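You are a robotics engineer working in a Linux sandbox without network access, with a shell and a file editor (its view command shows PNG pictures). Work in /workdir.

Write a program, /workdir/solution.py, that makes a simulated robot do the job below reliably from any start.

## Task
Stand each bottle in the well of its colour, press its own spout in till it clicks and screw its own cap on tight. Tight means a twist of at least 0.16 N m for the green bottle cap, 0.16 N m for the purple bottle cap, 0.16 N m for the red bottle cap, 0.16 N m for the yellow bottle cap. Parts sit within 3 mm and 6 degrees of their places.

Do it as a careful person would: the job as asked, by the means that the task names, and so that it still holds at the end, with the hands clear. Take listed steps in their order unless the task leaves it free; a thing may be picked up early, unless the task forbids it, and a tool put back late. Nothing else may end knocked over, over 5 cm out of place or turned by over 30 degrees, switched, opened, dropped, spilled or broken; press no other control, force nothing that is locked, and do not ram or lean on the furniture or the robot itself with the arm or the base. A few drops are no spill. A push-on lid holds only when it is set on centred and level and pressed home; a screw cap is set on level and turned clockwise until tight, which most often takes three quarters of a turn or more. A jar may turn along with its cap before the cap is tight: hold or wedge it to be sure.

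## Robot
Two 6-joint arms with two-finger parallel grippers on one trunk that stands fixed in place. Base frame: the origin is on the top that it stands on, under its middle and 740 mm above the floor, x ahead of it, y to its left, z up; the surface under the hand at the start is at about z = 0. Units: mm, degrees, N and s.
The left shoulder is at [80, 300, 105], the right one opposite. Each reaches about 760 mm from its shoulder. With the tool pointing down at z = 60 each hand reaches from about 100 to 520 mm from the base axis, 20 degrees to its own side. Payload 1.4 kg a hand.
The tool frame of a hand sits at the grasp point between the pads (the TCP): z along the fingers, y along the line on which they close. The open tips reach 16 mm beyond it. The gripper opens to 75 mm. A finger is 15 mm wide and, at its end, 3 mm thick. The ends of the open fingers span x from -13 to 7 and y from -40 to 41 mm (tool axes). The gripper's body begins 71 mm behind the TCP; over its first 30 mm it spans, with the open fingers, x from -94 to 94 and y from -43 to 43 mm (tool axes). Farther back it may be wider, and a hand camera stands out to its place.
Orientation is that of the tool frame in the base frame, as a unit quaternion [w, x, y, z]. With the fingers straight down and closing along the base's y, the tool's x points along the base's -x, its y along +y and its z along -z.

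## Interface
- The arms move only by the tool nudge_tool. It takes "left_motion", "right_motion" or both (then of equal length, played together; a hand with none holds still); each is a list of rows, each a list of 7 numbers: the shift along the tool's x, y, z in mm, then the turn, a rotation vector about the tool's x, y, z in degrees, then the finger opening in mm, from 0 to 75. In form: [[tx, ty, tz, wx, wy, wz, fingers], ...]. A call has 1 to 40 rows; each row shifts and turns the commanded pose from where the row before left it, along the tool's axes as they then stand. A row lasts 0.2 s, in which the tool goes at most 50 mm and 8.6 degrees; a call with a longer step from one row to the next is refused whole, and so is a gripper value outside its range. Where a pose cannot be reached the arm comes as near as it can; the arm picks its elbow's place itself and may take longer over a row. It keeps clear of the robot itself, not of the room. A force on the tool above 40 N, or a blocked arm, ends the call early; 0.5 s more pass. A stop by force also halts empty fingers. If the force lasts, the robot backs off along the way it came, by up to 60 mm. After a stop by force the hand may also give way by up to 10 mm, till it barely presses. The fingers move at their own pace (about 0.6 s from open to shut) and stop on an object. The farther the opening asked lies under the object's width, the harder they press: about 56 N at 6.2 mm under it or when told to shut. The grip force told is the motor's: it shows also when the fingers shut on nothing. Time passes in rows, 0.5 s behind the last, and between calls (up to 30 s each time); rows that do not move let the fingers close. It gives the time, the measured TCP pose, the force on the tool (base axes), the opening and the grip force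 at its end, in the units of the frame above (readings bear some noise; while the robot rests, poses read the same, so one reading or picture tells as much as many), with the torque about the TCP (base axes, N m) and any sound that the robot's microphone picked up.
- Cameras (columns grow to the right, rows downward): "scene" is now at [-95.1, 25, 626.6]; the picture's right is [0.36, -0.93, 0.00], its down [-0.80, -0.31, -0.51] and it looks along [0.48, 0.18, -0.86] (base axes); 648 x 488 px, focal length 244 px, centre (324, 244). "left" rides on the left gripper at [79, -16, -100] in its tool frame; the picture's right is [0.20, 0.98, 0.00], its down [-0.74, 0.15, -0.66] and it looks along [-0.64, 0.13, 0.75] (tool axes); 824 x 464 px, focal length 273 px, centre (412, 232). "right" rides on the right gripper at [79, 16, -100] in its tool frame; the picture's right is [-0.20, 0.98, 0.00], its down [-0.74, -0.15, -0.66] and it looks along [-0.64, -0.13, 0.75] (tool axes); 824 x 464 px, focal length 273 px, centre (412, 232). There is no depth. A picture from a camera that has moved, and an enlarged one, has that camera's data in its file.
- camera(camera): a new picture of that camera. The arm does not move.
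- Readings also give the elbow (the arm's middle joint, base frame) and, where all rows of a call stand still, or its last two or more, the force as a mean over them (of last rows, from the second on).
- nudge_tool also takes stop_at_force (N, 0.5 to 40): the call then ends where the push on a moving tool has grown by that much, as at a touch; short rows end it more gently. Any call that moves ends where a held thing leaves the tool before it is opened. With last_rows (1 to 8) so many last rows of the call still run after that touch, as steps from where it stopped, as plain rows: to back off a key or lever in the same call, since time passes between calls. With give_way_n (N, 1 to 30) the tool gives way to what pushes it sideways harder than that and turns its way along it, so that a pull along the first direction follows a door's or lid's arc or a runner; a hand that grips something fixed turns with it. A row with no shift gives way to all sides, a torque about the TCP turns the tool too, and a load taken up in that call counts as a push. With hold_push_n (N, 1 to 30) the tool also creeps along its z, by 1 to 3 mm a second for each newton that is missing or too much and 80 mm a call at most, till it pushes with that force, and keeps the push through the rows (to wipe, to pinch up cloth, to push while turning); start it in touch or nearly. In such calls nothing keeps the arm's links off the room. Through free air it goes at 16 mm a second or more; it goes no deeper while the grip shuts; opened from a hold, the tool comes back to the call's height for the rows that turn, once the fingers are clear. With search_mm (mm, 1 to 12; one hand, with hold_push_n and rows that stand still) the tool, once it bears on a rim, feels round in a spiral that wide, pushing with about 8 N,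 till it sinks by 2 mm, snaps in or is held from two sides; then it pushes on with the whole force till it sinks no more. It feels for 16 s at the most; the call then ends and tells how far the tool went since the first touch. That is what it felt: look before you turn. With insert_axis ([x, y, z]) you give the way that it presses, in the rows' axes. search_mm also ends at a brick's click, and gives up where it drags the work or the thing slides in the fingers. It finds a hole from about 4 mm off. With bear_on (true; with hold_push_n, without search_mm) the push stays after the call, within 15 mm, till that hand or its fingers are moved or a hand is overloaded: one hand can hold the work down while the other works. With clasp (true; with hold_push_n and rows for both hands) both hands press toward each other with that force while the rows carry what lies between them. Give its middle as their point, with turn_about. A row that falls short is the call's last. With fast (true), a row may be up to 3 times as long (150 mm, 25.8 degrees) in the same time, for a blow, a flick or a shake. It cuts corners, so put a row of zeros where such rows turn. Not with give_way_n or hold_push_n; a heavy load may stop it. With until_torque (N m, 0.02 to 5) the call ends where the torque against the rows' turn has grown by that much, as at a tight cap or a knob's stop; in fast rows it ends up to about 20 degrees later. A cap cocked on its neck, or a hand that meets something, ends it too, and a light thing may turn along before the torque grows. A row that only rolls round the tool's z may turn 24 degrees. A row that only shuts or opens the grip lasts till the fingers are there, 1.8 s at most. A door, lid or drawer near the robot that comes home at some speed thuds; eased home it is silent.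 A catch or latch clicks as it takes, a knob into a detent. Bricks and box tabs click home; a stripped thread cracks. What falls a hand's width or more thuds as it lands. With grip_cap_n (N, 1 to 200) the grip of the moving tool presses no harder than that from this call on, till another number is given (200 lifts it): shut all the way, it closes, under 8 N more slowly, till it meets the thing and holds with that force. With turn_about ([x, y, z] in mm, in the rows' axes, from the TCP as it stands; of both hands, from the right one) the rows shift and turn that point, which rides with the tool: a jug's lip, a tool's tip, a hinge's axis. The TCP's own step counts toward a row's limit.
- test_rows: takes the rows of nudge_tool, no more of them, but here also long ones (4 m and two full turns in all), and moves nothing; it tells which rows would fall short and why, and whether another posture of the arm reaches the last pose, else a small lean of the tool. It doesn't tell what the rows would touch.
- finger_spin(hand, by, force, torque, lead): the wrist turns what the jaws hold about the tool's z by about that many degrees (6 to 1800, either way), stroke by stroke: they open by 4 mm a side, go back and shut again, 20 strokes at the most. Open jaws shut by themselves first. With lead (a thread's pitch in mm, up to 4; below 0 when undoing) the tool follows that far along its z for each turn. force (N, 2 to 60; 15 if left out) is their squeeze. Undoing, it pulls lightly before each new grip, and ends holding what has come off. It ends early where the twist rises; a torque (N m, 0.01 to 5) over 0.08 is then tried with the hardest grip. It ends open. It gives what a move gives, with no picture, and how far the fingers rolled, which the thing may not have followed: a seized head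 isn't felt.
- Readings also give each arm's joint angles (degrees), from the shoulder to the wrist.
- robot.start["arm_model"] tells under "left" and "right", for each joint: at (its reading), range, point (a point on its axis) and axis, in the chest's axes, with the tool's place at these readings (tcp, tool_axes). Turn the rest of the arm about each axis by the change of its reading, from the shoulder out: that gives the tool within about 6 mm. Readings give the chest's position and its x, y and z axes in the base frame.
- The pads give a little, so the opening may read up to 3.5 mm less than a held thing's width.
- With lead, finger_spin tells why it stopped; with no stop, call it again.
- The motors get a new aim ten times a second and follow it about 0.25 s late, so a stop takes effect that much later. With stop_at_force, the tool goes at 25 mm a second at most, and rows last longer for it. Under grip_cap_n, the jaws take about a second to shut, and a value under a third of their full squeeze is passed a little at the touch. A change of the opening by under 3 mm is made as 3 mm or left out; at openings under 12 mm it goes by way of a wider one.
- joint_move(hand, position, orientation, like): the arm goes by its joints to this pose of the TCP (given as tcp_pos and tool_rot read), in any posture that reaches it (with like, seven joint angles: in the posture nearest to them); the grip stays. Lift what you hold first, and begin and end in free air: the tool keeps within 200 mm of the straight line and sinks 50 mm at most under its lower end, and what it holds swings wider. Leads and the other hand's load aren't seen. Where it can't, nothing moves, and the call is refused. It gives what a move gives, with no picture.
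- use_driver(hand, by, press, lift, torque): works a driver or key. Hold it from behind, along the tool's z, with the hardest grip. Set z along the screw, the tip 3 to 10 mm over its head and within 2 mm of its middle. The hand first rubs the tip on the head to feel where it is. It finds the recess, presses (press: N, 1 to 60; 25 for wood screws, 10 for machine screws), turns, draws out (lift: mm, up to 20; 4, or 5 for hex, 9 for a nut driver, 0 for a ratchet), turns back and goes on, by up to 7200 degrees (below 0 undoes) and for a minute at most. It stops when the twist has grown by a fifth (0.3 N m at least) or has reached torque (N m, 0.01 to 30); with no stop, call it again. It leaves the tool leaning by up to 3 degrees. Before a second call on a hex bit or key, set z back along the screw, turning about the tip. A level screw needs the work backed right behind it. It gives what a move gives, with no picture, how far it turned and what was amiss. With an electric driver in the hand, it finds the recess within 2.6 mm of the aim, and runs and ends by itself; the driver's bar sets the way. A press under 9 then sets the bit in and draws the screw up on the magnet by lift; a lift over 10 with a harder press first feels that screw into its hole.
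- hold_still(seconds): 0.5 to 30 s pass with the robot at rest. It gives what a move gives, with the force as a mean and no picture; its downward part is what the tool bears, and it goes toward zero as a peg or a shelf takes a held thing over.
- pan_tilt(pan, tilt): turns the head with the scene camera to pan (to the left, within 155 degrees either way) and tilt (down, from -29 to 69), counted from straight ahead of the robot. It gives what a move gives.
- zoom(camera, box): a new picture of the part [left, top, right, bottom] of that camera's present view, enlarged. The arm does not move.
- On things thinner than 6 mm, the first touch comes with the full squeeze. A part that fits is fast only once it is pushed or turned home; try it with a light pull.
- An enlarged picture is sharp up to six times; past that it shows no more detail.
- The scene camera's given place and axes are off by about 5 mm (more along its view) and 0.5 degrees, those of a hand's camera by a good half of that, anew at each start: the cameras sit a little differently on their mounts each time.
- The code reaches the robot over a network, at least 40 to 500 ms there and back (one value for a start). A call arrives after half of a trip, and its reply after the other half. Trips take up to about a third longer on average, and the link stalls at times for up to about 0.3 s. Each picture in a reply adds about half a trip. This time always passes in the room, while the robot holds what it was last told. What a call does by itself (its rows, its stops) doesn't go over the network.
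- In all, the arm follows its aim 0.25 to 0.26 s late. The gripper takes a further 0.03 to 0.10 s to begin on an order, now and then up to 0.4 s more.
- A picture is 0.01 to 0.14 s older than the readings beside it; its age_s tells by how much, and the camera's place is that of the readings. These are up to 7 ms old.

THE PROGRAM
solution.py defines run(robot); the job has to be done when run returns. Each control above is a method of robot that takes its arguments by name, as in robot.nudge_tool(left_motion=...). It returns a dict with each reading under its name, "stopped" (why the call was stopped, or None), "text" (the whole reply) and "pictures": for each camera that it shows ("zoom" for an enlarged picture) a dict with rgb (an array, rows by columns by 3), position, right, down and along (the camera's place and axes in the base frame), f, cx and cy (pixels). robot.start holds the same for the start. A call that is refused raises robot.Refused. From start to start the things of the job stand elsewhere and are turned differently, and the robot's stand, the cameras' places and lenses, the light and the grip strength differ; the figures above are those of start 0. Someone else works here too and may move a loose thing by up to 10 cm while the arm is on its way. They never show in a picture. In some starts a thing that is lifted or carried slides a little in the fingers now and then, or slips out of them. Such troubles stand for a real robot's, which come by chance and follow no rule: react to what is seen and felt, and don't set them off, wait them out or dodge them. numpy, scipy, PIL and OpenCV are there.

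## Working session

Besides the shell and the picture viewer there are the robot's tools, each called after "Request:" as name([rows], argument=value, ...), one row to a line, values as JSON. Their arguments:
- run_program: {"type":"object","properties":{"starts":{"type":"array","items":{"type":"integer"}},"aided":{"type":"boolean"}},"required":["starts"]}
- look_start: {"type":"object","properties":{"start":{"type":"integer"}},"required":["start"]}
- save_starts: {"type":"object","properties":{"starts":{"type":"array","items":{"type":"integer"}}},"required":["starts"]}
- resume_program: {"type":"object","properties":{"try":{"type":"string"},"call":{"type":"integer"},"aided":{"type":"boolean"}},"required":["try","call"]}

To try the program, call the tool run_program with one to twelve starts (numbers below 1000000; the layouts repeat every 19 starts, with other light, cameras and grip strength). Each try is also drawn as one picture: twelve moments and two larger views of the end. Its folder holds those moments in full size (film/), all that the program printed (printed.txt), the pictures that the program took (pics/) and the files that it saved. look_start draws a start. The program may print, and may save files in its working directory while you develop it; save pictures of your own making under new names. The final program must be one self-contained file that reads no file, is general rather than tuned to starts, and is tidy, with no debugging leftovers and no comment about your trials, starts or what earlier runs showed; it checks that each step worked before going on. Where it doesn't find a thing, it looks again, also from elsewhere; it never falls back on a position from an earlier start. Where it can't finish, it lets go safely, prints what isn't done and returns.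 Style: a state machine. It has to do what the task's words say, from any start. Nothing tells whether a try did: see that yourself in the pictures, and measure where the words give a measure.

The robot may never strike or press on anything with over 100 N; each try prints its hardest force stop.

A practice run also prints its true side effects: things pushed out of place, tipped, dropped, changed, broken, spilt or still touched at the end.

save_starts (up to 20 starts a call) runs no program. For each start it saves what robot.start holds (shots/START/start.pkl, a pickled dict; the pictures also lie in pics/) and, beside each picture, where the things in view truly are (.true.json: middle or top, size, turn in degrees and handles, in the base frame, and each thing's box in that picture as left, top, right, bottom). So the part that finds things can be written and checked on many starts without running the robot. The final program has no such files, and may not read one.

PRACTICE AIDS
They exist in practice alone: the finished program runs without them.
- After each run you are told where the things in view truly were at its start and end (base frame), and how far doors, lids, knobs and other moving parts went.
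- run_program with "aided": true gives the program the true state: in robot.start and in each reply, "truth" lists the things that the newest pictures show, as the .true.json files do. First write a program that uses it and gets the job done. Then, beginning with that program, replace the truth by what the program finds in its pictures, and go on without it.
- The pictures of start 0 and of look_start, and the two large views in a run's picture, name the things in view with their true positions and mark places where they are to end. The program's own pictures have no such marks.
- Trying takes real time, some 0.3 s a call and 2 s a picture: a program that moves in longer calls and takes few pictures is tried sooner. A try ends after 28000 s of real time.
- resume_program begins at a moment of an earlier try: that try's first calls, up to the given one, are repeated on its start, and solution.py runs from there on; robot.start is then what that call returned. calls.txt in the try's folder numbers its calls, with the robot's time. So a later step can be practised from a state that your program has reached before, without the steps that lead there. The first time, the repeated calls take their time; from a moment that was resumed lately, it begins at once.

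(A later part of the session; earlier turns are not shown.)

Request:
run_program(starts=[230,240,241,242,243,244,245,246,247,248,249,250])

```text
start 230: the program ran to its end; ended at 2265 s after 1127 calls; force stops 0; side effects: none; picture: runs/081_start230/film.png
truly, at the start (base frame, mm): green bottle middle [202.0, -108.0, 44.0], turned 128.0 degrees; purple bottle middle [169.0, 34.0, 44.0], turned -168.0 degrees; red bottle middle [410.0, -373.0, 44.0], turned -10.0 degrees; yellow bottle middle [241.0, -323.0, 44.0], turned 63.0 degrees; green spout middle [552.0, -340.0, 11.0], turned 57.0 degrees; green bottle cap middle [397.0, -148.0, 16.0], turned 56.0 degrees; purple spout middle [687.0, -335.0, 11.0], turned 21.0 degrees; purple bottle cap middle [472.0, -174.0, 16.0], turned 59.0 degrees; red spout middle [736.0, -425.0, 11.0], turned 11.0 degrees; red bottle cap middle [679.0, -492.0, 16.0], turned -88.0 degrees; yellow spout middle [465.0, -589.0, 11.0], turned -44.0 degrees; yellow bottle cap middle [734.0, -569.0, 16.0], turned 146.0 degrees; spout board middle [543.0, -532.0, 8.0], turned -45.0 degrees; bottle leaflet middle [584.0, -19.0, 133.0], turned -39.0 degrees
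truly, at the end (base frame, mm): green bottle middle [304.0, -180.0, 52.0], turned 132.0 degrees; purple bottle middle [355.0, -230.0, 52.0], turned -47.0 degrees; red bottle middle [406.0, -281.0, 52.0], turned 42.0 degrees; yellow bottle middle [457.0, -332.0, 52.0], turned 42.0 degrees; green bottle cap middle [304.0, -180.0, 101.0], turned 147.0 degrees; purple spout middle [355.0, -230.0, 102.0], turned -74.0 degrees; purple bottle cap middle [355.0, -230.0, 101.0], turned 135.0 degrees; red spout middle [406.0, -281.0, 102.0], turned 76.0 degrees; red bottle cap middle [406.0, -281.0, 101.0], turned -133.0 degrees; yellow spout middle [457.0, -332.0, 102.0], turned -124.0 degrees; yellow bottle cap middle [457.0, -332.0, 101.0], turned 14.0 degrees; spout board middle [543.0, -532.0, 8.0], turned -45.0 degrees
carry: the right arm was stopped: stopped in row 9 (right hand): the held thing left the tool; the commanded pose is now the measured one
carry: the right arm was stopped: stopped in row 5 (right hand): the held thing left the tool; the commanded pose is now the measured one
carry: the right arm was stopped: stopped in row 9 (right hand): the held thing left the tool; the commanded pose is now the measured one
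All bottles are in their wells, spouts in and caps tight.
calls 1127 done gb pb rb yb gc pc rc yc gs ps rs ys

start 240: the program ran to its end; ended at 1790 s after 944 calls; force stops 0; side effects: none; picture: runs/081_start240/film.png
truly, at the start (base frame, mm): green bottle middle [615.0, 175.0, 44.0], turned 4.0 degrees; purple bottle middle [641.0, 244.0, 44.0], turned 10.0 degrees; red bottle middle [310.0, 143.0, 44.0], turned -157.0 degrees; yellow bottle middle [529.0, 427.0, 44.0], turned 108.0 degrees; green spout middle [225.0, -144.0, 11.0], turned -55.0 degrees; green bottle cap middle [446.0, -21.0, 16.0], turned -145.0 degrees; purple spout middle [253.0, -225.0, 11.0], turned -128.0 degrees; purple bottle cap middle [93.0, 133.0, 16.0], turned -135.0 degrees; red spout middle [230.0, -46.0, 11.0], turned -176.0 degrees; red bottle cap middle [315.0, -66.0, 16.0], turned 76.0 degrees; yellow spout middle [178.0, 110.0, 11.0], turned 95.0 degrees; yellow bottle cap middle [408.0, -80.0, 16.0], turned 128.0 degrees; spout board middle [105.0, -48.0, 8.0], turned -135.0 degrees; bottle leaflet middle [601.0, -123.0, 133.0], turned -129.0 degrees
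truly, at the end (base frame, mm): green bottle middle [457.0, 191.0, 52.0], turned -48.0 degrees; purple bottle middle [406.0, 140.0, 52.0], turned -48.0 degrees; red bottle middle [355.0, 89.0, 52.0], turned -138.0 degrees; yellow bottle middle [304.0, 38.0, 52.0], turned 42.0 degrees; green bottle cap middle [457.0, 191.0, 101.0], turned -2.0 degrees; purple bottle cap middle [406.0, 140.0, 101.0], turned 135.0 degrees; red bottle cap middle [355.0, 89.0, 101.0], turned -63.0 degrees; yellow bottle cap middle [304.0, 38.0, 101.0], turned -118.0 degrees
All bottles are in their wells, spouts in and caps tight.
calls 944 done gb pb rb yb gc pc rc yc gs ps rs ys

start 241: the program ran to its end; ended at 1798 s after 971 calls; force stops 0; side effects: none; picture: runs/081_start241/film.png
truly, at the start (base frame, mm): green bottle middle [567.0, 125.0, 44.0], turned 50.0 degrees; purple bottle middle [619.0, 86.0, 44.0], turned -44.0 degrees; red bottle middle [355.0, 255.0, 44.0], turned 75.0 degrees; yellow bottle middle [457.0, 355.0, 44.0], turned 121.0 degrees; green spout middle [370.0, 25.0, 11.0], turned 179.0 degrees; green bottle cap middle [267.0, 266.0, 16.0], turned -85.0 degrees; purple spout middle [290.0, -73.0, 11.0], turned -154.0 degrees; purple bottle cap middle [348.0, -130.0, 16.0], turned -57.0 degrees; red spout middle [90.0, -141.0, 11.0], turned 107.0 degrees; red bottle cap middle [359.0, -232.0, 16.0], turned -41.0 degrees; yellow spout middle [229.0, 317.0, 11.0], turned 45.0 degrees; yellow bottle cap middle [527.0, 59.0, 16.0], turned 25.0 degrees; spout board middle [175.0, 23.0, 8.0], turned -135.0 degrees
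truly, at the end (base frame, mm): green bottle middle [528.0, 262.0, 52.0], turned 43.0 degrees; purple bottle middle [477.0, 211.0, 52.0], turned -48.0 degrees; red bottle middle [426.0, 160.0, 52.0], turned 42.0 degrees; yellow bottle middle [375.0, 109.0, 52.0], turned 42.0 degrees; green bottle cap middle [528.0, 262.0, 101.0], turned 178.0 degrees; purple bottle cap middle [477.0, 211.0, 101.0], turned -153.0 degrees; red bottle cap middle [426.0, 160.0, 101.0], turned -138.0 degrees; yellow bottle cap middle [375.0, 109.0, 101.0], turned -63.0 degrees
All bottles are in their wells, spouts in and caps tight.
calls 971 done gb pb rb yb gc pc rc yc gs ps rs ys

start 242: the program ran to its end; ended at 2159 s after 1051 calls; force stops 0; side effects: none; picture: runs/081_start242/film.png
truly, at the start (base frame, mm): green bottle middle [28.0, 108.0, 44.0], turned -8.0 degrees; purple bottle middle [300.0, -156.0, 44.0], turned 180.0 degrees; red bottle middle [183.0, -34.0, 44.0], turned -176.0 degrees; yellow bottle middle [347.0, 31.0, 44.0], turned 109.0 degrees; green spout middle [545.0, -86.0, 11.0], turned -33.0 degrees; green bottle cap middle [766.0, -284.0, 16.0], turned -115.0 degrees; purple spout middle [474.0, -527.0, 11.0], turned -83.0 degrees; purple bottle cap middle [167.0, -132.0, 16.0], turned -45.0 degrees; red spout middle [468.0, -426.0, 11.0], turned 47.0 degrees; red bottle cap middle [707.0, -139.0, 16.0], turned -86.0 degrees; yellow spout middle [558.0, -277.0, 11.0], turned -144.0 degrees; yellow bottle cap middle [672.0, -365.0, 16.0], turned 128.0 degrees; spout board middle [543.0, -390.0, 8.0], turned -45.0 degrees; bottle leaflet middle [604.0, 138.0, 133.0], turned -43.0 degrees
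truly, at the end (base frame, mm): green bottle middle [304.0, -38.0, 52.0], turned -138.0 degrees; purple bottle middle [355.0, -89.0, 52.0], turned -138.0 degrees; red bottle middle [406.0, -140.0, 52.0], turned 132.0 degrees; yellow bottle middle [457.0, -191.0, 52.0], turned 132.0 degrees; green spout middle [304.0, -38.0, 102.0], turned -165.0 degrees; green bottle cap middle [304.0, -38.0, 101.0], turned 162.0 degrees; purple bottle cap middle [355.0, -89.0, 101.0], turned -108.0 degrees; red bottle cap middle [406.0, -140.0, 101.0], turned -103.0 degrees; yellow bottle cap middle [457.0, -191.0, 101.0], turned 169.0 degrees; spout board middle [543.0, -390.0, 8.0], turned -45.0 degrees
All bottles are in their wells, spouts in and caps tight.
calls 1051 done gb pb rb yb gc pc rc yc gs ps rs ys

start 243: the program ran to its end; ended at 1971 s after 963 calls; force stops 0; side effects: none; picture: runs/081_start243/film.png
truly, at the start (base frame, mm): green bottle middle [610.0, 255.0, 44.0], turned -156.0 degrees; purple bottle middle [475.0, 280.0, 44.0], turned 72.0 degrees; red bottle middle [526.0, 134.0, 44.0], turned 27.0 degrees; yellow bottle middle [725.0, 111.0, 44.0], turned 156.0 degrees; green spout middle [218.0, -48.0, 11.0], turned -88.0 degrees; green bottle cap middle [-5.0, -182.0, 16.0], turned 26.0 degrees; purple spout middle [218.0, -203.0, 11.0], turned -162.0 degrees; purple bottle cap middle [234.0, -117.0, 16.0], turned -110.0 degrees; red spout middle [307.0, 199.0, 11.0], turned 147.0 degrees; red bottle cap middle [409.0, -57.0, 16.0], turned 49.0 degrees; yellow spout middle [393.0, 191.0, 11.0], turned 69.0 degrees; yellow bottle cap middle [458.0, 8.0, 16.0], turned -17.0 degrees; bottle leaflet middle [600.0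, -149.0, 133.0], turned -137.0 degrees; spout board middle [105.0, -48.0, 8.0], turned -135.0 degrees
truly, at the end (base frame, mm): green bottle middle [456.0, 191.0, 52.0], turned 133.0 degrees; purple bottle middle [406.0, 140.0, 52.0], turned 42.0 degrees; red bottle middle [355.0, 89.0, 52.0], turned 42.0 degrees; yellow bottle middle [304.0, 38.0, 52.0], turned 132.0 degrees; green bottle cap middle [456.0, 191.0, 101.0], turned 137.0 degrees; purple bottle cap middle [406.0, 140.0, 101.0], turned -152.0 degrees; red bottle cap middle [355.0, 89.0, 101.0], turned 162.0 degrees; yellow bottle cap middle [304.0, 38.0, 101.0], turned -166.0 degrees
All bottles are in their wells, spouts in and caps tight.
calls 963 done gb pb rb yb gc pc rc yc gs ps rs ys

start 244: the program ran to its end; ended at 1838 s after 916 calls; force stops 0; side effects: none; picture: runs/081_start244/film.png
truly, at the start (base frame, mm): green bottle middle [179.0, 579.0, 44.0], turned -129.0 degrees; purple bottle middle [386.0, 621.0, 44.0], turned -41.0 degrees; red bottle middle [353.0, 286.0, 44.0], turned -140.0 degrees; yellow bottle middle [366.0, 554.0, 44.0], turned 98.0 degrees; green spout middle [285.0, 249.0, 24.0], turned 9.0 degrees; green bottle cap middle [393.0, 381.0, 16.0], turned 56.0 degrees; purple spout middle [338.0, 3.0, 11.0], turned 39.0 degrees; purple bottle cap middle [303.0, 95.0, 16.0], turned 101.0 degrees; red bottle cap middle [462.0, -87.0, 16.0], turned -138.0 degrees; yellow spout middle [359.0, 218.0, 11.0], turned 150.0 degrees; yellow bottle cap middle [66.0, 121.0, 16.0], turned -3.0 degrees; bottle leaflet middle [570.0, 274.0, 133.0], turned -85.0 degrees; spout board middle [208.0, 40.0, 8.0], turned -90.0 degrees
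truly, at the end (base frame, mm): green bottle middle [288.0, 458.0, 52.0], turned 177.0 degrees; purple bottle middle [288.0, 386.0, 52.0], turned -93.0 degrees; red bottle middle [288.0, 314.0, 52.0], turned 177.0 degrees; yellow bottle middle [288.0, 242.0, 52.0], turned 87.0 degrees; green bottle cap middle [288.0, 458.0, 101.0], turned 149.0 degrees; purple bottle cap middle [288.0, 386.0, 101.0], turned 147.0 degrees; red bottle cap middle [288.0, 314.0, 101.0], turned -135.0 degrees; yellow bottle cap middle [288.0, 242.0, 101.0], turned -153.0 degrees
All bottles are in their wells, spouts in and caps tight.
calls 916 done gb pb rb yb gc pc rc yc gs ps rs ys

start 245: the program ran to its end; ended at 1770 s after 887 calls; force stops 0; side effects: none; picture: runs/081_start245/film.png
truly, at the start (base frame, mm): green bottle middle [605.0, 400.0, 44.0], turned -162.0 degrees; purple bottle middle [330.0, 209.0, 44.0], turned 27.0 degrees; red bottle middle [433.0, 344.0, 44.0], turned -28.0 degrees; yellow bottle middle [313.0, 279.0, 44.0], turned 64.0 degrees; green spout middle [404.0, -107.0, 11.0], turned -69.0 degrees; green bottle cap middle [367.0, -156.0, 16.0], turned -123.0 degrees; purple spout middle [328.0, -106.0, 11.0], turned -29.0 degrees; purple bottle cap middle [260.0, -77.0, 16.0], turned 73.0 degrees; red spout middle [183.0, -148.0, 11.0], turned -94.0 degrees; red bottle cap middle [242.0, 228.0, 16.0], turned 69.0 degrees; yellow spout middle [545.0, 31.0, 11.0], turned -73.0 degrees; yellow bottle cap middle [438.0, 5.0, 16.0], turned 120.0 degrees; bottle leaflet middle [676.0, -45.0, 133.0], turned -139.0 degrees; spout board middle [140.0, -13.0, 8.0], turned -135.0 degrees
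truly, at the end (base frame, mm): green bottle middle [492.0, 226.0, 52.0], turned 132.0 degrees; purple bottle middle [441.0, 175.0, 52.0], turned 42.0 degrees; red bottle middle [390.0, 124.0, 52.0], turned -47.0 degrees; yellow bottle middle [339.0, 74.0, 52.0], turned 43.0 degrees; green bottle cap middle [492.0, 226.0, 101.0], turned 180.0 degrees; purple bottle cap middle [441.0, 175.0, 101.0], turned 146.0 degrees; red bottle cap middle [390.0, 124.0, 101.0], turned 149.0 degrees; yellow bottle cap middle [339.0, 74.0, 101.0], turned -127.0 degrees
All bottles are in their wells, spouts in and caps tight.
calls 887 done gb pb rb yb gc pc rc yc gs ps rs ys

start 246: the program ran to its end; ended at 1799 s after 932 calls; force stops 0; side effects: none; picture: runs/081_start246/film.png
truly, at the start (base frame, mm): green bottle middle [521.0, 347.0, 44.0], turned -99.0 degrees; purple bottle middle [678.0, 196.0, 44.0], turned -168.0 degrees; red bottle middle [445.0, 267.0, 44.0], turned -168.0 degrees; yellow bottle middle [349.0, 330.0, 44.0], turned 122.0 degrees; green spout middle [273.0, 295.0, 11.0], turned -175.0 degrees; green bottle cap middle [138.0, -121.0, 16.0], turned -83.0 degrees; purple spout middle [285.0, -3.0, 11.0], turned -38.0 degrees; purple bottle cap middle [346.0, -74.0, 16.0], turned -67.0 degrees; red spout middle [252.0, 181.0, 11.0], turned -13.0 degrees; red bottle cap middle [488.0, 102.0, 16.0], turned 161.0 degrees; yellow spout middle [170.0, 143.0, 11.0], turned -1.0 degrees; yellow bottle cap middle [471.0, 19.0, 16.0], turned 95.0 degrees; spout board middle [175.0, 23.0, 8.0], turned -135.0 degrees; bottle leaflet middle [703.0, -14.0, 133.0], turned -127.0 degrees
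truly, at the end (base frame, mm): green bottle middle [528.0, 262.0, 52.0], turned -138.0 degrees; purple bottle middle [477.0, 211.0, 52.0], turned 132.0 degrees; red bottle middle [426.0, 160.0, 52.0], turned 132.0 degrees; yellow bottle middle [375.0, 109.0, 52.0], turned 42.0 degrees; green bottle cap middle [528.0, 262.0, 101.0], turned 103.0 degrees; purple bottle cap middle [477.0, 211.0, 101.0], turned -154.0 degrees; red bottle cap middle [426.0, 160.0, 101.0], turned 159.0 degrees; yellow bottle cap middle [375.0, 109.0, 101.0], turned -63.0 degrees
All bottles are in their wells, spouts in and caps tight.
calls 932 done gb pb rb yb gc pc rc yc gs ps rs ys

start 247: the program ran to its end; ended at 1919 s after 993 calls; force stops 0; side effects: none; picture: runs/081_start247/film.png
truly, at the start (base frame, mm): green bottle middle [603.0, 465.0, 44.0], turned 75.0 degrees; purple bottle middle [599.0, 290.0, 44.0], turned -133.0 degrees; red bottle middle [306.0, 174.0, 44.0], turned 180.0 degrees; yellow bottle middle [714.0, 129.0, 44.0], turned -63.0 degrees; green spout middle [423.0, 56.0, 11.0], turned -80.0 degrees; green bottle cap middle [482.0, 36.0, 16.0], turned 28.0 degrees; purple spout middle [455.0, 103.0, 11.0], turned 150.0 degrees; purple bottle cap middle [585.0, 119.0, 16.0], turned -50.0 degrees; red spout middle [364.0, 3.0, 11.0], turned -162.0 degrees; red bottle cap middle [239.0, 224.0, 16.0], turned 122.0 degrees; yellow spout middle [262.0, -6.0, 11.0], turned 135.0 degrees; yellow bottle cap middle [204.0, -147.0, 16.0], turned -46.0 degrees; bottle leaflet middle [557.0, -139.0, 133.0], turned -129.0 degrees; spout board middle [140.0, -13.0, 8.0], turned -135.0 degrees
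truly, at the end (base frame, mm): green bottle middle [492.0, 226.0, 52.0], turned 42.0 degrees; purple bottle middle [441.0, 175.0, 52.0], turned -138.0 degrees; red bottle middle [390.0, 124.0, 52.0], turned 132.0 degrees; yellow bottle middle [339.0, 74.0, 52.0], turned -138.0 degrees; green bottle cap middle [492.0, 226.0, 101.0], turned 148.0 degrees; purple bottle cap middle [441.0, 175.0, 101.0], turned -165.0 degrees; red bottle cap middle [390.0, 124.0, 101.0], turned 118.0 degrees; yellow bottle cap middle [339.0, 74.0, 101.0], turned -124.0 degrees
All bottles are in their wells, spouts in and caps tight.
calls 993 done gb pb rb yb gc pc rc yc gs ps rs ys

start 248: the program ran to its end; ended at 2069 s after 976 calls; force stops 0; side effects: none; picture: runs/081_start248/film.png
truly, at the start (base frame, mm): green bottle middle [642.0, 331.0, 44.0], turned -105.0 degrees; purple bottle middle [497.0, 57.0, 44.0], turned 44.0 degrees; red bottle middle [495.0, 347.0, 44.0], turned 28.0 degrees; yellow bottle middle [366.0, 192.0, 44.0], turned 108.0 degrees; green spout middle [280.0, 144.0, 11.0], turned -3.0 degrees; green bottle cap middle [250.0, 200.0, 16.0], turned -116.0 degrees; purple spout middle [258.0, -192.0, 11.0], turned -5.0 degrees; purple bottle cap middle [371.0, 23.0, 16.0], turned -153.0 degrees; red spout middle [436.0, 7.0, 11.0], turned -89.0 degrees; red bottle cap middle [359.0, -212.0, 16.0], turned -107.0 degrees; yellow spout middle [335.0, 66.0, 24.0], turned 168.0 degrees; yellow bottle cap middle [410.0, -74.0, 16.0], turned -106.0 degrees; bottle leaflet middle [670.0, -80.0, 133.0], turned -136.0 degrees; spout board middle [140.0, -13.0, 8.0], turned -135.0 degrees
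truly, at the end (base frame, mm): green bottle middle [492.0, 226.0, 52.0], turned -138.0 degrees; purple bottle middle [441.0, 175.0, 52.0], turned 42.0 degrees; red bottle middle [390.0, 124.0, 52.0], turned -48.0 degrees; yellow bottle middle [339.0, 74.0, 52.0], turned 132.0 degrees; green bottle cap middle [492.0, 226.0, 101.0], turned 13.0 degrees; purple bottle cap middle [441.0, 175.0, 101.0], turned 162.0 degrees; red bottle cap middle [390.0, 124.0, 101.0], turned -119.0 degrees; yellow bottle cap middle [339.0, 74.0, 101.0], turned -130.0 degrees
All bottles are in their wells, spouts in and caps tight.
calls 976 done gb pb rb yb gc pc rc yc gs ps rs ys

start 249: the program ran to its end; ended at 2062 s after 940 calls; force stops 0; side effects: none; picture: runs/081_start249/film.png
truly, at the start (base frame, mm): green bottle middle [202.0, -108.0, 44.0], turned 128.0 degrees; purple bottle middle [169.0, 34.0, 44.0], turned -168.0 degrees; red bottle middle [410.0, -373.0, 44.0], turned -10.0 degrees; yellow bottle middle [241.0, -323.0, 44.0], turned 63.0 degrees; green spout middle [552.0, -340.0, 11.0], turned 57.0 degrees; green bottle cap middle [397.0, -148.0, 16.0], turned 56.0 degrees; purple spout middle [687.0, -335.0, 11.0], turned 21.0 degrees; purple bottle cap middle [472.0, -174.0, 16.0], turned 59.0 degrees; red spout middle [736.0, -425.0, 11.0], turned 11.0 degrees; red bottle cap middle [679.0, -492.0, 16.0], turned -88.0 degrees; yellow spout middle [465.0, -589.0, 11.0], turned -44.0 degrees; yellow bottle cap middle [734.0, -569.0, 16.0], turned 146.0 degrees; spout board middle [543.0, -532.0, 8.0], turned -45.0 degrees; bottle leaflet middle [584.0, -19.0, 133.0], turned -39.0 degrees
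truly, at the end (base frame, mm): green bottle middle [304.0, -180.0, 52.0], turned 132.0 degrees; purple bottle middle [355.0, -231.0, 52.0], turned 132.0 degrees; red bottle middle [406.0, -281.0, 52.0], turned 42.0 degrees; yellow bottle middle [457.0, -332.0, 52.0], turned 42.0 degrees; green bottle cap middle [304.0, -180.0, 101.0], turned 149.0 degrees; purple spout middle [355.0, -231.0, 102.0], turned -80.0 degrees; purple bottle cap middle [355.0, -231.0, 101.0], turned 159.0 degrees; red spout middle [406.0, -281.0, 102.0], turned 31.0 degrees; red bottle cap middle [406.0, -281.0, 101.0], turned -137.0 degrees; yellow spout middle [457.0, -332.0, 102.0], turned -119.0 degrees; yellow bottle cap middle [457.0, -332.0, 101.0], turned -169.0 degrees; spout board middle [543.0, -532.0, 8.0], turned -45.0 degrees
All bottles are in their wells, spouts in and caps tight.
calls 940 done gb pb rb yb gc pc rc yc gs ps rs ys

start 250: the program ran to its end; ended at 1751 s after 925 calls; force stops 0; side effects: none; picture: runs/081_start250/film.png
truly, at the start (base frame, mm): green bottle middle [310.0, 334.0, 44.0], turned -74.0 degrees; purple bottle middle [559.0, 164.0, 44.0], turned -25.0 degrees; red bottle middle [534.0, 397.0, 44.0], turned -136.0 degrees; yellow bottle middle [696.0, 376.0, 44.0], turned -126.0 degrees; green spout middle [349.0, 149.0, 11.0], turned -124.0 degrees; green bottle cap middle [197.0, -58.0, 16.0], turned -105.0 degrees; purple spout middle [97.0, -103.0, 11.0], turned 61.0 degrees; purple bottle cap middle [357.0, -13.0, 16.0], turned 112.0 degrees; red spout middle [201.0, -191.0, 11.0], turned -63.0 degrees; red bottle cap middle [256.0, 213.0, 16.0], turned 16.0 degrees; yellow spout middle [246.0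, -106.0, 11.0], turned 147.0 degrees; yellow bottle cap middle [277.0, -2.0, 16.0], turned 59.0 degrees; spout board middle [175.0, 23.0, 8.0], turned -135.0 degrees; bottle leaflet middle [736.0, 10.0, 133.0], turned -131.0 degrees
truly, at the end (base frame, mm): green bottle middle [528.0, 262.0, 52.0], turned -138.0 degrees; purple bottle middle [477.0, 211.0, 52.0], turned -48.0 degrees; red bottle middle [426.0, 160.0, 52.0], turned 132.0 degrees; yellow bottle middle [375.0, 109.0, 52.0], turned -138.0 degrees; green bottle cap middle [528.0, 262.0, 101.0], turned 103.0 degrees; purple bottle cap middle [477.0, 211.0, 101.0], turned -151.0 degrees; red bottle cap middle [426.0, 160.0, 101.0], turned 147.0 degrees; yellow bottle cap middle [375.0, 109.0, 101.0], turned 177.0 degrees
All bottles are in their wells, spouts in and caps tight.
calls 925 done gb pb rb yb gc pc rc yc gs ps rs ys
```

```bash
cd /workdir; cat src/70_job.py | sed -n 1,300p
```

```text
# ---------------------------------------------------------------- the job

SCENE_DOUBT = np.diag([4, 4, 7, 0.5, 0.5, 0.5])**2
GRIPPED = np.array([2, 0.5, 2, 1, 1.5, 1])
SLID = np.array([4, 0.6, 4, 2, 8, 2])
SWINGS_IN_HAND = np.vstack([turn(Y, range(-60, 61, 20)), turn(Z, (-24, -12, 12, 24))])
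PADS = np.array([1, 0, 8])                                      # where the fingers bear on a part
MOST_SLIDE = {'bottle': 33, 'spout': 17, 'cap': 17}             # slid farther, a part would have left the pads
PECKS = (0, -2.5, 2.5, 0, -4.5, 4.5, -1.5, 1.5, -6.5)           # a camera judges distance least well
PRESS_FORCES = (14, 19, 24, 29, 34)
LIGHT_GRIP = 4                  # N; with this the fingers close slowly, and a part can still tip in them
SHAKY = 5                       # from this cost on, a hold may squeeze its part away
SCREW_GRIP = 30                 # N; with this the fingers slip before the thread can come to harm
SNUG, TIGHT = 0.09, 0.28        # N m beyond what a loose cap takes; the job asks for 0.16
NEAR_SIGHT = 330.0              # beyond this the head's camera places a part better than a hand's
RACK_MATCHES = (0.52, 0.48, 0.42, 0.35)                         # what a picture must reach, attempt by attempt
MOST_TROUBLES = 40


class Job:
    """A state machine: each state is a method that returns the next state."""

    def __init__(self, robot):
        self.robot = robot
        self.world = World()
        self.arms = [Arm(robot, side) for side in ('left', 'right')]
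        self.planner = Planner(self.world, self.arms)
        self.head = camera_pose(robot.start['pictures']['scene'])
        self.head_mount = np.eye(4)                             # how far its camera is from that
        self.white = white_of(robot.start['pictures']['scene']['rgb'])
        self.move = None                                        # what a hand is busy with
        self.part = None                                        # to be examined, pressed or screwed
        self.spin = np.eye(4)                                   # how the held part is to be turned
        self.troubles = 0

    def run(self):
        state = self.fold
        while state:
            state = self.step(state)

    def step(self, state):
        try:
            return state()
        except Exception as trouble:
            print(f'{state.__name__}: {trouble}')
            self.troubles += 1
            return self.recover if self.troubles < MOST_TROUBLES + 8 else self.report

    # ------------------------------------------------------------ looking and travelling

    def scene_view(self, picture):
        view = View(picture, self.white, camera_pose(picture) @ self.head_mount)
        for arm in self.arms:
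            boxes = [apply(at, grid(*np.outer(half, [-1, 1]))) for at, half, _ in arm.solids(arm.q)]
            view.wipe(view.labels, [(boxes, DARK | PLAIN)], np.eye(4), 10)
        return view

    def scan(self):
        """Searches all that the head's camera sees, in nine enlarged parts."""
        width, height = self.robot.start['pictures']['scene']['rgb'].shape[1::-1]
        boxes = [[left, top, left + width // 3, top + height // 3 + 1]
                 for top in (0, height // 3, height - height // 3 - 1) for left in range(0, width, width // 3)]
        view = self.scene_view(stitch([self.robot.zoom(camera='scene', box=box)['pictures']['zoom'] for box in boxes]))
        first = self.world.rack.pose is None
        self.world.find_fixtures(view)
        if self.world.rack.pose is not None:
            if not first:
                view.pose = self.world.sight(view, SCENE_DOUBT).camera
            self.world.update(view)
            if first:
                self.head_mount = inv(view.pose) @ self.world.sight(view, SCENE_DOUBT, np.inf, LEVEL).camera

    def lookouts(self, arm, points, count, least_dip=38):
        """Postures to look from; they keep above any bottle that may stand there unseen."""
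        unseen = any(thing.kind == 'bottle' for thing in self.world.missing())
        return lookouts(self.planner.space(arm), points, NECK_TOP + 15 if unseen else 35, count, least_dip)

    def vantages(self):
        """Looks from one place after another: from the hands, past the arms, with the head turned."""
        for arm in self.planner.able:
            points = apply(self.world.rack.pose, grid([-420, -210, 0, 210, 420], [-190, 0, 190], [0]))
            nearer = points[points[:, Y] * arm.sign > -60]
            for point in sorted(nearer, key=lambda point: norm(point - arm.base[:3, 3])):
                postures = self.lookouts(arm, [point], 1500)
                if len(postures):
                    self.travel(arm, min(postures, key=lambda q: norm(q - arm.q)))
                    yield self.look(arm)
            self.park(arm)
        for arm in self.arms:
            self.travel(arm, arm.first_q)
        yield self.scan()
        pan, pitch = self.robot.start['head pan, tilt']
        for arm, aside in zip(self.arms, (45, -45)):
            self.park(arm)
            self.robot.pan_tilt(pan=pan + aside, tilt=pitch)
            self.scan()
            self.robot.pan_tilt(pan=pan, tilt=pitch)
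            yield

    def glance(self):
        """Checks with the head's camera that the loose parts are still where they were."""
        points = [thing.middle for thing in self.world.things()]
        view = self.scene_view(take_picture(self.robot, 'scene', self.head, points, 110))
        view.pose = self.world.sight(view, SCENE_DOUBT / 9).camera
        self.world.update(view)

    def look(self, arm, points=None, margin=0.0, doubted=None):
        """Takes a picture from the hand, and learns from it where the hand and the parts are."""
        arm.forget_posture()
        view = arm.view(points, margin)
        if all(part.held is None for part in self.world.parts.values()):
            self.world.update(view, doubted, NEAR_SIGHT)
        fit = self.world.sight(view, arm.camera_doubt(arm.q)[1], NEAR_SIGHT)
        arm.learn(fit)
        view.pose = fit.camera
        return view

    def travel(self, arm, goal, load=None, gaps=(25, 14, 8, 3)):
        space = self.planner.space(arm, load=load, now=True)
        for gap in gaps:
            path = space.route(goal, arm.width if load else max(arm.width, arm.opening), gap)
            if path is not None:
                return arm.follow(path, 12.0 if load else 25.0)
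        raise Trouble(f'the {arm.side} arm has no free way')

    def park(self, arm):
        arm.parking = self.planner.parking(arm)
        if not arm.parked:
            self.travel(arm, arm.parking)

    # ------------------------------------------------------------ states

    def fold(self):
        """Draws both arms back, out of the head camera's view."""
        for arm in self.arms:
            arm.follow([np.append(arm.q[0], FOLDED[1:]), arm.parking])
        return self.survey

    def survey(self):
        self.scan()
        return self.choose if all(thing.colour for thing in self.world.missing()) else self.search

    def search(self):
        self.move = None
        for thing in self.world.missing():
            thing.searches += bool(self.planner.able) or not thing.colour
        for _ in self.vantages():
            if not self.world.missing():
                break
        return self.choose

    def choose(self):
        """Draws the arms back, looks over the table and decides what comes next."""
        self.move = None
        for arm in self.arms:
            self.park(arm)
        parts = self.world.due()
        if not parts or self.troubles >= MOST_TROUBLES:
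            return self.report
        if self.world.rack.pose is None:
            return self.search if self.world.rack.searches < 2 else self.report
        self.glance()
        if any(not arm.calibrated and arm.calibrations < len(RACK_MATCHES) for arm in self.arms):
            return self.calibrate
        if not self.planner.able:
            return self.report
        if any(thing.searches < (3 if thing in parts else 1) for thing in self.world.missing()):
            return self.search
        parts = [part for part in parts if part.pose is not None]
        for part in parts:
            if part.placed:
                part.tries += 1
                self.part = part
                return self.press if part.kind == 'spout' else self.screw
        for part in self.world.loose():
            if part.pending and not part.examined and not self.planner.any_picks(part):
                self.part = part
                return self.examine
        self.move = self.planner.choose(parts)
        if not self.move:
            for part in parts:
                part.tries += 2
                for thing in (*self.world.in_the_way(part), part):
                    thing.forget()
                    thing.examined = False
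            raise Trouble('no way to take the ' + ' or the '.join(part.name for part in parts))
        self.move.part.tries += 1
        return self.approach

    def calibrate(self):
        """Looks at the rack from several postures, to learn an arm's errors. Each attempt begins afresh."""
        arm = min((arm for arm in self.arms if not arm.calibrated), key=lambda arm: arm.calibrations)
        least = RACK_MATCHES[arm.calibrations]
        arm.calibrations += 1
        arm.forget_errors()
        rack = self.world.rack
        postures = self.lookouts(arm, apply(rack.pose, grid([-60, 0, 60], [0], [20])), 8000)
        learnt = 0
        for choice in np.array_split(postures, 10) if len(postures) >= 10 else ():
            best = max(choice[:30], key=lambda q: np.linalg.slogdet(arm.camera_doubt(q)[1])[1] * bool(learnt)
                       - norm(q - arm.q) / 100)
            self.travel(arm, best, gaps=(30, 20))
            if not arm.mount_known:
                arm.find_mount()
            arm.forget_posture()
            view, doubt = arm.view(apply(rack.pose, rack.shape.pieces[0]), 60), arm.camera_doubt(arm.q)[1]
            fit = self.world.match_rack(view, doubt)
            if arm.mount_known and fit.agreement[0] > least:
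                arm.learn(fit)
                learnt += 1
                view.pose = fit.camera
                self.world.update(view, within=NEAR_SIGHT)
                if learnt == 6:
                    arm.calibrated = True
                    return self.choose
        raise Trouble(f'the {arm.side} camera does not make out the rack')

    def examine(self):
        """Looks from close above at a part that seems impossible to take, in case it was misjudged."""
        part = self.part
        part.examined = True
        for least_dip in (65, 20):
            for arm in sorted(self.planner.able, key=lambda arm: norm(arm.base[:3, 3] - part.middle)):
                postures = self.lookouts(arm, [part.middle], 6000, least_dip)
                if len(postures):
                    cameras = (arm.tool(postures) @ arm.mount)[:, :3, 3]
                    self.travel(arm, postures[norm(cameras - part.middle).argmin()])
                    self.look(arm, part.middle, 90, doubted=part)
                    return self.choose
        return self.choose

    def replan(self):
        """Plans the move again with what the hand has seen. Gives how far its tool turned, if it still works."""
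        old = self.move
        self.move = None if old.part.pose is None else self.planner.revised(old)
        return self.move and norm(untwist(inv(old.tool) @ self.move.tool)[3:])

    def approach(self):
        """Goes above the part and looks at it, first from farther off."""
        arm, part = self.move.arm, self.move.part
        arm.grip(OPEN)
        far = np.vstack([arm.joints(raised(self.move.tool, np.array([90, 75, 60]), back)) for back in (0.5, 1, 1.5)])
        far = far[(self.planner.space(arm).gaps(far, OPEN) > 10) & (far[:, 2] > STRETCHED) & arm.sees(far, part.middle)]
        if not len(far):
            far = self.lookouts(arm, [part.middle], 12000, 20)
            far = far[np.argsort(norm((far - arm.joints(self.move.tool)) * JOINT_TRAVEL))]
        if len(far):
            self.travel(arm, far[0])
            self.look(arm, doubted=part)
            if self.replan() is None:
                return self.choose
        for _ in range(3):
            arm.grip(self.move.opening)
            self.travel(arm, arm.joints(raised(self.move.tool, RISES[-1], 0.5)))
            self.look(arm, part.middle, part.shape.height / 2 + 35, doubted=part)
            turned = self.replan()
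            if turned is None:
                return self.choose
            if turned < 8:
                return self.grasp
        raise Trouble(f'the {part.name} keeps moving')

    def grasp(self):
        arm, part, tool, hold = self.move.arm, self.move.part, self.move.tool, self.move.hold
        arm.grip(self.move.opening)
        for rise, tolerance in ((RISES[-1], 1.5), (RISES[-2], 0.8), (5, 1.0), (0, 1.0)):
            arm.slide(raised(tool, rise, 0.5))
            arm.settle(raised(tool, rise, 0.5), tolerance, 4)
        arm.grip(0, grip_cap_n=LIGHT_GRIP if hold.roll or hold.cost >= SHAKY else hold.grip)
        held = shift(*(inv(arm.pose) @ tool)[:3, 3] * [1, 0, 1]) @ hold.held
        if hold.roll:
            tool = self.tip_square(arm, tool)
        arm.grip(0, grip_cap_n=hold.grip)
        if not -4 < arm.width - hold.width < 2.5:
            raise Trouble(f'the fingers closed to {arm.width} mm on the {part.name}')
        part.held = held
        arm.slide(raised(tool, RISES[-1], 0.5))
        self.feel(arm, part, first=True)
        return self.carry

    def tip_square(self, arm, tool):
        """Moves a rolled hand aside, so that the bottle tips on its edge into the hold. Gives the tool's new pose."""
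        aside = (NECK_TOP - 8) * np.sin(np.radians(-self.move.hold.roll)) * tool[:3, Y] * [1, 1, 0]
        space = self.planner.space(arm, {self.move.part: None})
        for pose in shift(*np.outer(aside, (1 / 3, 2 / 3, 1))) @ tool:
            if space.gaps(arm.joints(pose[None]), arm.width)[0] < 0:
                break
            tool = pose
            arm.command(arm.rows_through([arm.joints(tool) + arm.bias] * 2, 6))
        return tool

    def holding(self):
        return self.move.part.held is not None and self.move.arm.width > self.move.hold.width - 6

    def check_grip(self):
        if not self.holding():
            raise Trouble(f'the {self.move.part.name} has slipped out')
```

```bash
cd /workdir; cat src/70_job.py | sed -n 300,560p
```

```text
    def feel(self, arm, part, first=False):
        """Finds how the part sits in the fingers, taking it to have slid only if that shows clearly.

        Seen end on, its sides mirror the room, and its distance from the camera always shows only faintly.
        """
        self.check_grip()
        most = MOST_SLIDE[part.kind]
        view = arm.view(apply(arm.pose @ part.held, np.vstack(part.shape.pieces)), 0.7 * most)
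        part.pose = arm.pose @ part.held
        view.labels = self.world.unhidden(view, part)
        view.pose = arm.mount
        line = apply(part.held, part.shape.middle) - arm.mount[:3, 3]
        line /= norm(line)
        side_on = abs(line @ part.held[:3, Z]) < 0.8
        fits = [Fit(view, [(part, part.held, GRIPPED)], reaches=(2, 1.5, 1, 0.6))]
        rolls = turn(Z, np.unique(self.move.hold.roll * np.array([-0.5, -0.25, 0, 0.25])))
        for along in range(7, 7 - most, -7) if side_on else ():
            fits += [Fit(view, [(part, roll @ part.held @ shift(z=along), SLID)], reaches=(5, 3, 2, 1, 0.6))
                     for roll in rolls]
        plain = max(fit.agreement[0] for fit in fits)
        if plain < (0.5 if part.kind == 'bottle' and side_on else 0.22):
            swung = [Fit(view, [(part, swing @ part.held @ shift(z=along), SLID)], reaches=(5, 3, 2, 1, 0.6))
                     for swing in SWINGS_IN_HAND for along in (0, -7, 7)]
            fits += [fit for fit in swung if fit.agreement[0] > max(0.45, plain + 0.2)]
        fits[1:] = [fit for fit in fits[1:] if norm(apply(fit.poses[0] @ inv(part.held), PADS) - PADS) < most]
        best = max(fits, key=lambda fit: fit.agreement[0] + 0.13 * (fit is fits[0]))
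        if best.agreement[0] > 0.2:
            farther = line * (line @ apply(best.poses[0] - part.held, part.shape.middle))
            doubt = 0 if best is not fits[0] else 0.5 if first else 1
            part.held = shift(*-doubt * farther) @ best.poses[0]
        part.pose = arm.pose @ part.held

    def carry(self):
        move, arm, part = self.move, self.move.arm, self.move.part
        hold = Hold(move.hold.width, inv(part.held), move.hold.spins)
        goal, rise = self.world.seat(part), WAY_IN[part.kind] + 12
        costs, openings = self.planner.seat_costs(arm, part, [hold])
        if move.goal is not None or move.troubles or np.isinf(costs.min()):
            move.goal, move.drop, hold = self.planner.unloading(move, hold)
            goal, rise = shift(z=move.drop) @ move.goal, 25
            costs, openings = hold_costs(self.planner.space(arm), goal, [hold])
        self.spin = hold.tools[costs.argmin()] @ part.held
        move.opening = openings.flat[costs.argmin()] or move.opening
        self.travel(arm, arm.joints(shift(z=rise) @ goal @ self.spin @ inv(part.held)), part)
        return self.fit if move.goal is None else self.lay_down

    def let_go(self):
        arm, part = self.move.arm, self.move.part
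        self.check_grip()
        arm.relax()
        part.pose, part.held = arm.pose @ part.held, None
        arm.grip(self.move.opening)
        arm.lift()

    def lay_down(self):
        arm, part = self.move.arm, self.move.part
        self.feel(arm, part)
        tool = shift(z=self.move.drop) @ self.move.goal @ self.spin @ inv(part.held)
        if self.planner.space(arm).gaps(arm.joints(tool[None]), arm.width)[0] < -2:
            raise Trouble(f'the {part.name} has slid too far to be laid down here')
        for rise in (6, -1):
            arm.slide(shift(z=rise) @ tool)
            arm.settle(shift(z=rise) @ tool, 1.2, 3)
        self.let_go()
        part.pose = self.move.goal
        self.look(arm, doubted=part)
        return self.choose

    def over_seat(self, rise, ahead=0.0, aside=0.0):
        """The tool's pose with the held part above its place; `ahead` is along the camera's view."""
        part = self.move.part
        pose = shift(z=rise) @ self.world.seat(part) @ self.spin @ inv(part.held)
        across = pose[:3, Y] * [1, 1, 0]
        offset = np.multiply.outer(ahead, np.cross(across, [0, 0, 1])) + np.multiply.outer(aside, across)
        return shift(*offset.T) @ pose

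    def lower(self, ahead):
        """Lowers the held part, with a wiggle wherever it is held up. Says whether it got home."""
        arm, home = self.move.arm, HOME[self.move.part.kind]

        def height():
            return (arm.pose - self.over_seat(0))[Z, 3]

        for _ in range(7):
            goal = max(height() - 12, -5)
            arm.slide(self.over_seat(goal, ahead), 3)
            before = height()
            print('  in', ahead, goal, (arm.pose - self.over_seat(0))[:3, 3].round(1), arm.reply[arm.side + '_force'])
            if before > goal + 4 and before > home:
                angle, size = np.arange(30) * np.pi / 3.5, 6 * np.sin(np.linspace(0.3, 3.1, 30))
                path = self.over_seat(before - 4, ahead + size * np.sin(angle), size * np.cos(angle))
                arm.move(arm.joints(path) + arm.bias + arm.lead_for(arm.q, [0, 0, -0.7]))
                print('  wiggled', (arm.pose - self.over_seat(0))[:3, 3].round(1), arm.reply[arm.side + '_force'])
            if height() <= 4 or height() > max(before - 2.5, goal + 4):
                break
        return height() <= home

    def fit(self):
        """Sets the held part in its place, trying a little nearer and farther if need be."""
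        arm, part = self.move.arm, self.move.part
        hover = WAY_IN[part.kind] + 4
        for each in self.arms:
            each.heard = ''
        for attempt, ahead in enumerate(PECKS):
            for rise in (hover + 6, hover) if attempt % 3 == 0 else ():
                arm.slide(self.over_seat(rise))
                arm.settle(self.over_seat(rise), 1.5, 3)
                self.look(arm)
                if rise > hover:
                    self.feel(arm, part)
            arm.slide(self.over_seat(hover, ahead))
            arm.settle(self.over_seat(hover, ahead), 0.6, 4)
            if self.lower(ahead):
                break
        else:
            raise Trouble(f'the {part.name} does not go in')
        arm.slide(self.over_seat(-6, ahead), 3)
        print('  home', (arm.pose - self.over_seat(0))[:3, 3].round(1), arm.reply[arm.side + '_force'])
        self.let_go()
        self.world.place(part, self.spin)
        if self.inspect(arm, part) > 6 and part.kind == 'bottle':
            part.forget()
            raise Trouble(f'the {part.name} is not down in its well')
        self.part, part.done = part, part.kind == 'bottle'
        return {'bottle': self.choose, 'spout': self.press, 'cap': self.screw}[part.kind]

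    def inspect(self, arm, part):
        """Checks that a part is at its place, and gives its height above where it is to end."""
        view = self.look(arm, part.middle, 70)
        view.labels = self.world.unhidden(view, part)
        fit = Fit(view, [(part, part.pose, ON_BOTTLE)], reaches=(6, 4, 2, 1, 0.6))
        met, bare = probe_shares(view, view.labels, part, fit.poses[0])
        height = (fit.poses[0] - self.world.seat(part))[Z, 3] + RESTS_AT[part.kind] - ENDS_AT[part.kind]
        print('  inspect', part.name, round(met, 2), round(bare, 2), round(fit.agreement[0], 2), round(height, 1))
        if met < 0.2 < bare or fit.agreement[0] < 0.15 and bare > 0.3:
            part.forget()
            raise Trouble(f'the {part.name} is not at its place')
        return height

    def come_over(self, move, rise):
        """Brings the hand over a part that sits at its place, and gives the tool's pose on it."""
        if not move:
            raise Trouble(f'the {self.part.name} is out of reach from above')
        self.move, arm, part = move, move.arm, move.part
        on_part = inv(part.pose) @ move.tool
        self.park(self.planner.other(arm))
        arm.grip(move.opening)
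        self.travel(arm, arm.joints(shift(z=rise) @ move.tool))
        self.look(arm)
        self.inspect(arm, part)
        return part.pose @ on_part

    def press(self):
        """Presses on the spout's flange with the fingertips, harder each time, till it clicks."""
        tool = self.come_over(self.planner.pressing(self.part), 22)
        arm, spout = self.move.arm, self.part
        for rise in (16, 4):
            arm.slide(shift(z=rise) @ tool)
            arm.settle(shift(z=rise) @ tool, 0.7)
        arm.slide(shift(z=-2) @ tool, 3)
        q = arm.q
        for force in PRESS_FORCES:
            if not arm.command(arm.rows_through([q + arm.lead_for(q, [0, 0, -force])] * 3, 12)) or 'snap' in arm.heard:
                break
        print('  press', force, arm.reply[arm.side + '_mean force'], (arm.pose - tool)[:3, 3])
        arm.relax()
        arm.lift()
        spout.done = any('snap' in each.heard for each in self.arms)
        self.inspect(arm, spout)
        if not spout.done:
            raise Trouble(f'the {spout.name} did not click')
        return self.choose

    def screw(self):
        """Turns the cap in strokes; once it feels snug, in small steps until the twist shows it tight."""
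        tool = self.come_over(self.planner.screwing(self.part), SCREW_RISES[-1])
        arm, cap, stroke = self.move.arm, self.part, self.move.stroke
        for rise in (SCREW_RISES[-1] - 2, 0):
            arm.slide(shift(z=rise) @ tool)
            arm.settle(shift(z=rise) @ tool, 1, 3)
        on_cap, twists = inv(cap.pose) @ tool, [0.05]

        def angle_now():
            return np.degrees(np.arctan2(*(inv(cap.pose) @ arm.pose @ inv(on_cap))[X, [Y, X]]))

        def swing(end, sink, opening, **options):
            start = (angle_now() + 90) % 360 - 90
            angles = np.concatenate([np.linspace(start, end, int(abs(end - start) / 7) + 2), [end] * 3])
            tools = cap.pose @ turn(Z, -angles) @ shift(z=-sink) @ on_cap
            return arm.command(arm.joints(tools) + arm.bias, opening, **options)

        snug, twist_felt, turned = False, 0.0, 0
        while turned < 1800 and twist_felt < TIGHT:
            sink = min(PITCH * turned / 360, RESTS_AT['cap'] - ENDS_AT['cap'] - 2)
            swing(0, sink, self.move.opening)
            if snug:
                arm.settle(cap.pose @ shift(z=-sink) @ on_cap, 1.5, 3)
            arm.grip(0, grip_cap_n=SCREW_GRIP)
            if arm.width < self.move.hold.width - 5:
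                cap.forget()
                raise Trouble(f'the fingers missed the {cap.name}')
            loose = np.clip(np.median(twists), 0.03, 0.1)
            for angle in range(5, min(stroke, 60) + 1, 5) if snug else ():
                if not swing(angle, sink + 3, 0):
                    raise Trouble(f'the turning of the {cap.name} was stopped')
                twist_felt = arm.twist_about(cap.middle) - loose
                print('  step', angle, round(twist_felt, 2))
                if twist_felt >= TIGHT:
                    break
            else:
                snug = not swing(stroke, sink + 3, 0, until_torque=0.2)
                if not snug:
                    twists.append(arm.twist_about(cap.middle))
                    snug = twists[-1] - loose > SNUG
            turned += stroke
            print('  twist', turned, round(angle_now()), round(twists[-1], 2), arm.width, snug)
            arm.grip(self.move.opening)
        arm.lift()
        cap.pose = self.world.seat(cap) @ shift(z=-5)
        height = self.inspect(arm, cap)
        if twist_felt < TIGHT or height > 3:
            raise Trouble(f'the {cap.name} is not home: {height:.0f} mm high, {twist_felt:.2f} N m')
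        cap.done = True
        return self.choose

    def recover(self):
        """After a step that went wrong: lifts the hand clear. What it still holds is laid down, or else put back."""
        if not self.move:
            return self.choose
        move, arm, part = self.move, self.move.arm, self.move.part
        move.troubles += 1
        self.planner.failed.append(move)
        if self.holding() and move.troubles < 3:
            if move.troubles == 1:
                arm.lift()
            else:
                move.goal = None
            return self.carry
        if self.holding() and move.troubles < 5:
            self.travel(arm, arm.joints(raised(move.tool, RISES[-1], 0.5)), part if move.troubles == 3 else None)
            arm.slide(move.tool)
        if part.held is not None:
            part.forget()
        self.move = None
        arm.grip(min(max(arm.width + 8, move.opening), OPEN))
        arm.lift()
        self.look(arm)
        return self.choose

    def report(self):
        left = [part.name for part in self.world.parts.values() if not part.done]
        print('Not done: ' + ', '.join(left) if left else 'All bottles are in their wells, spouts in and caps tight.')


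def run(robot):
    Job(robot).run()
```

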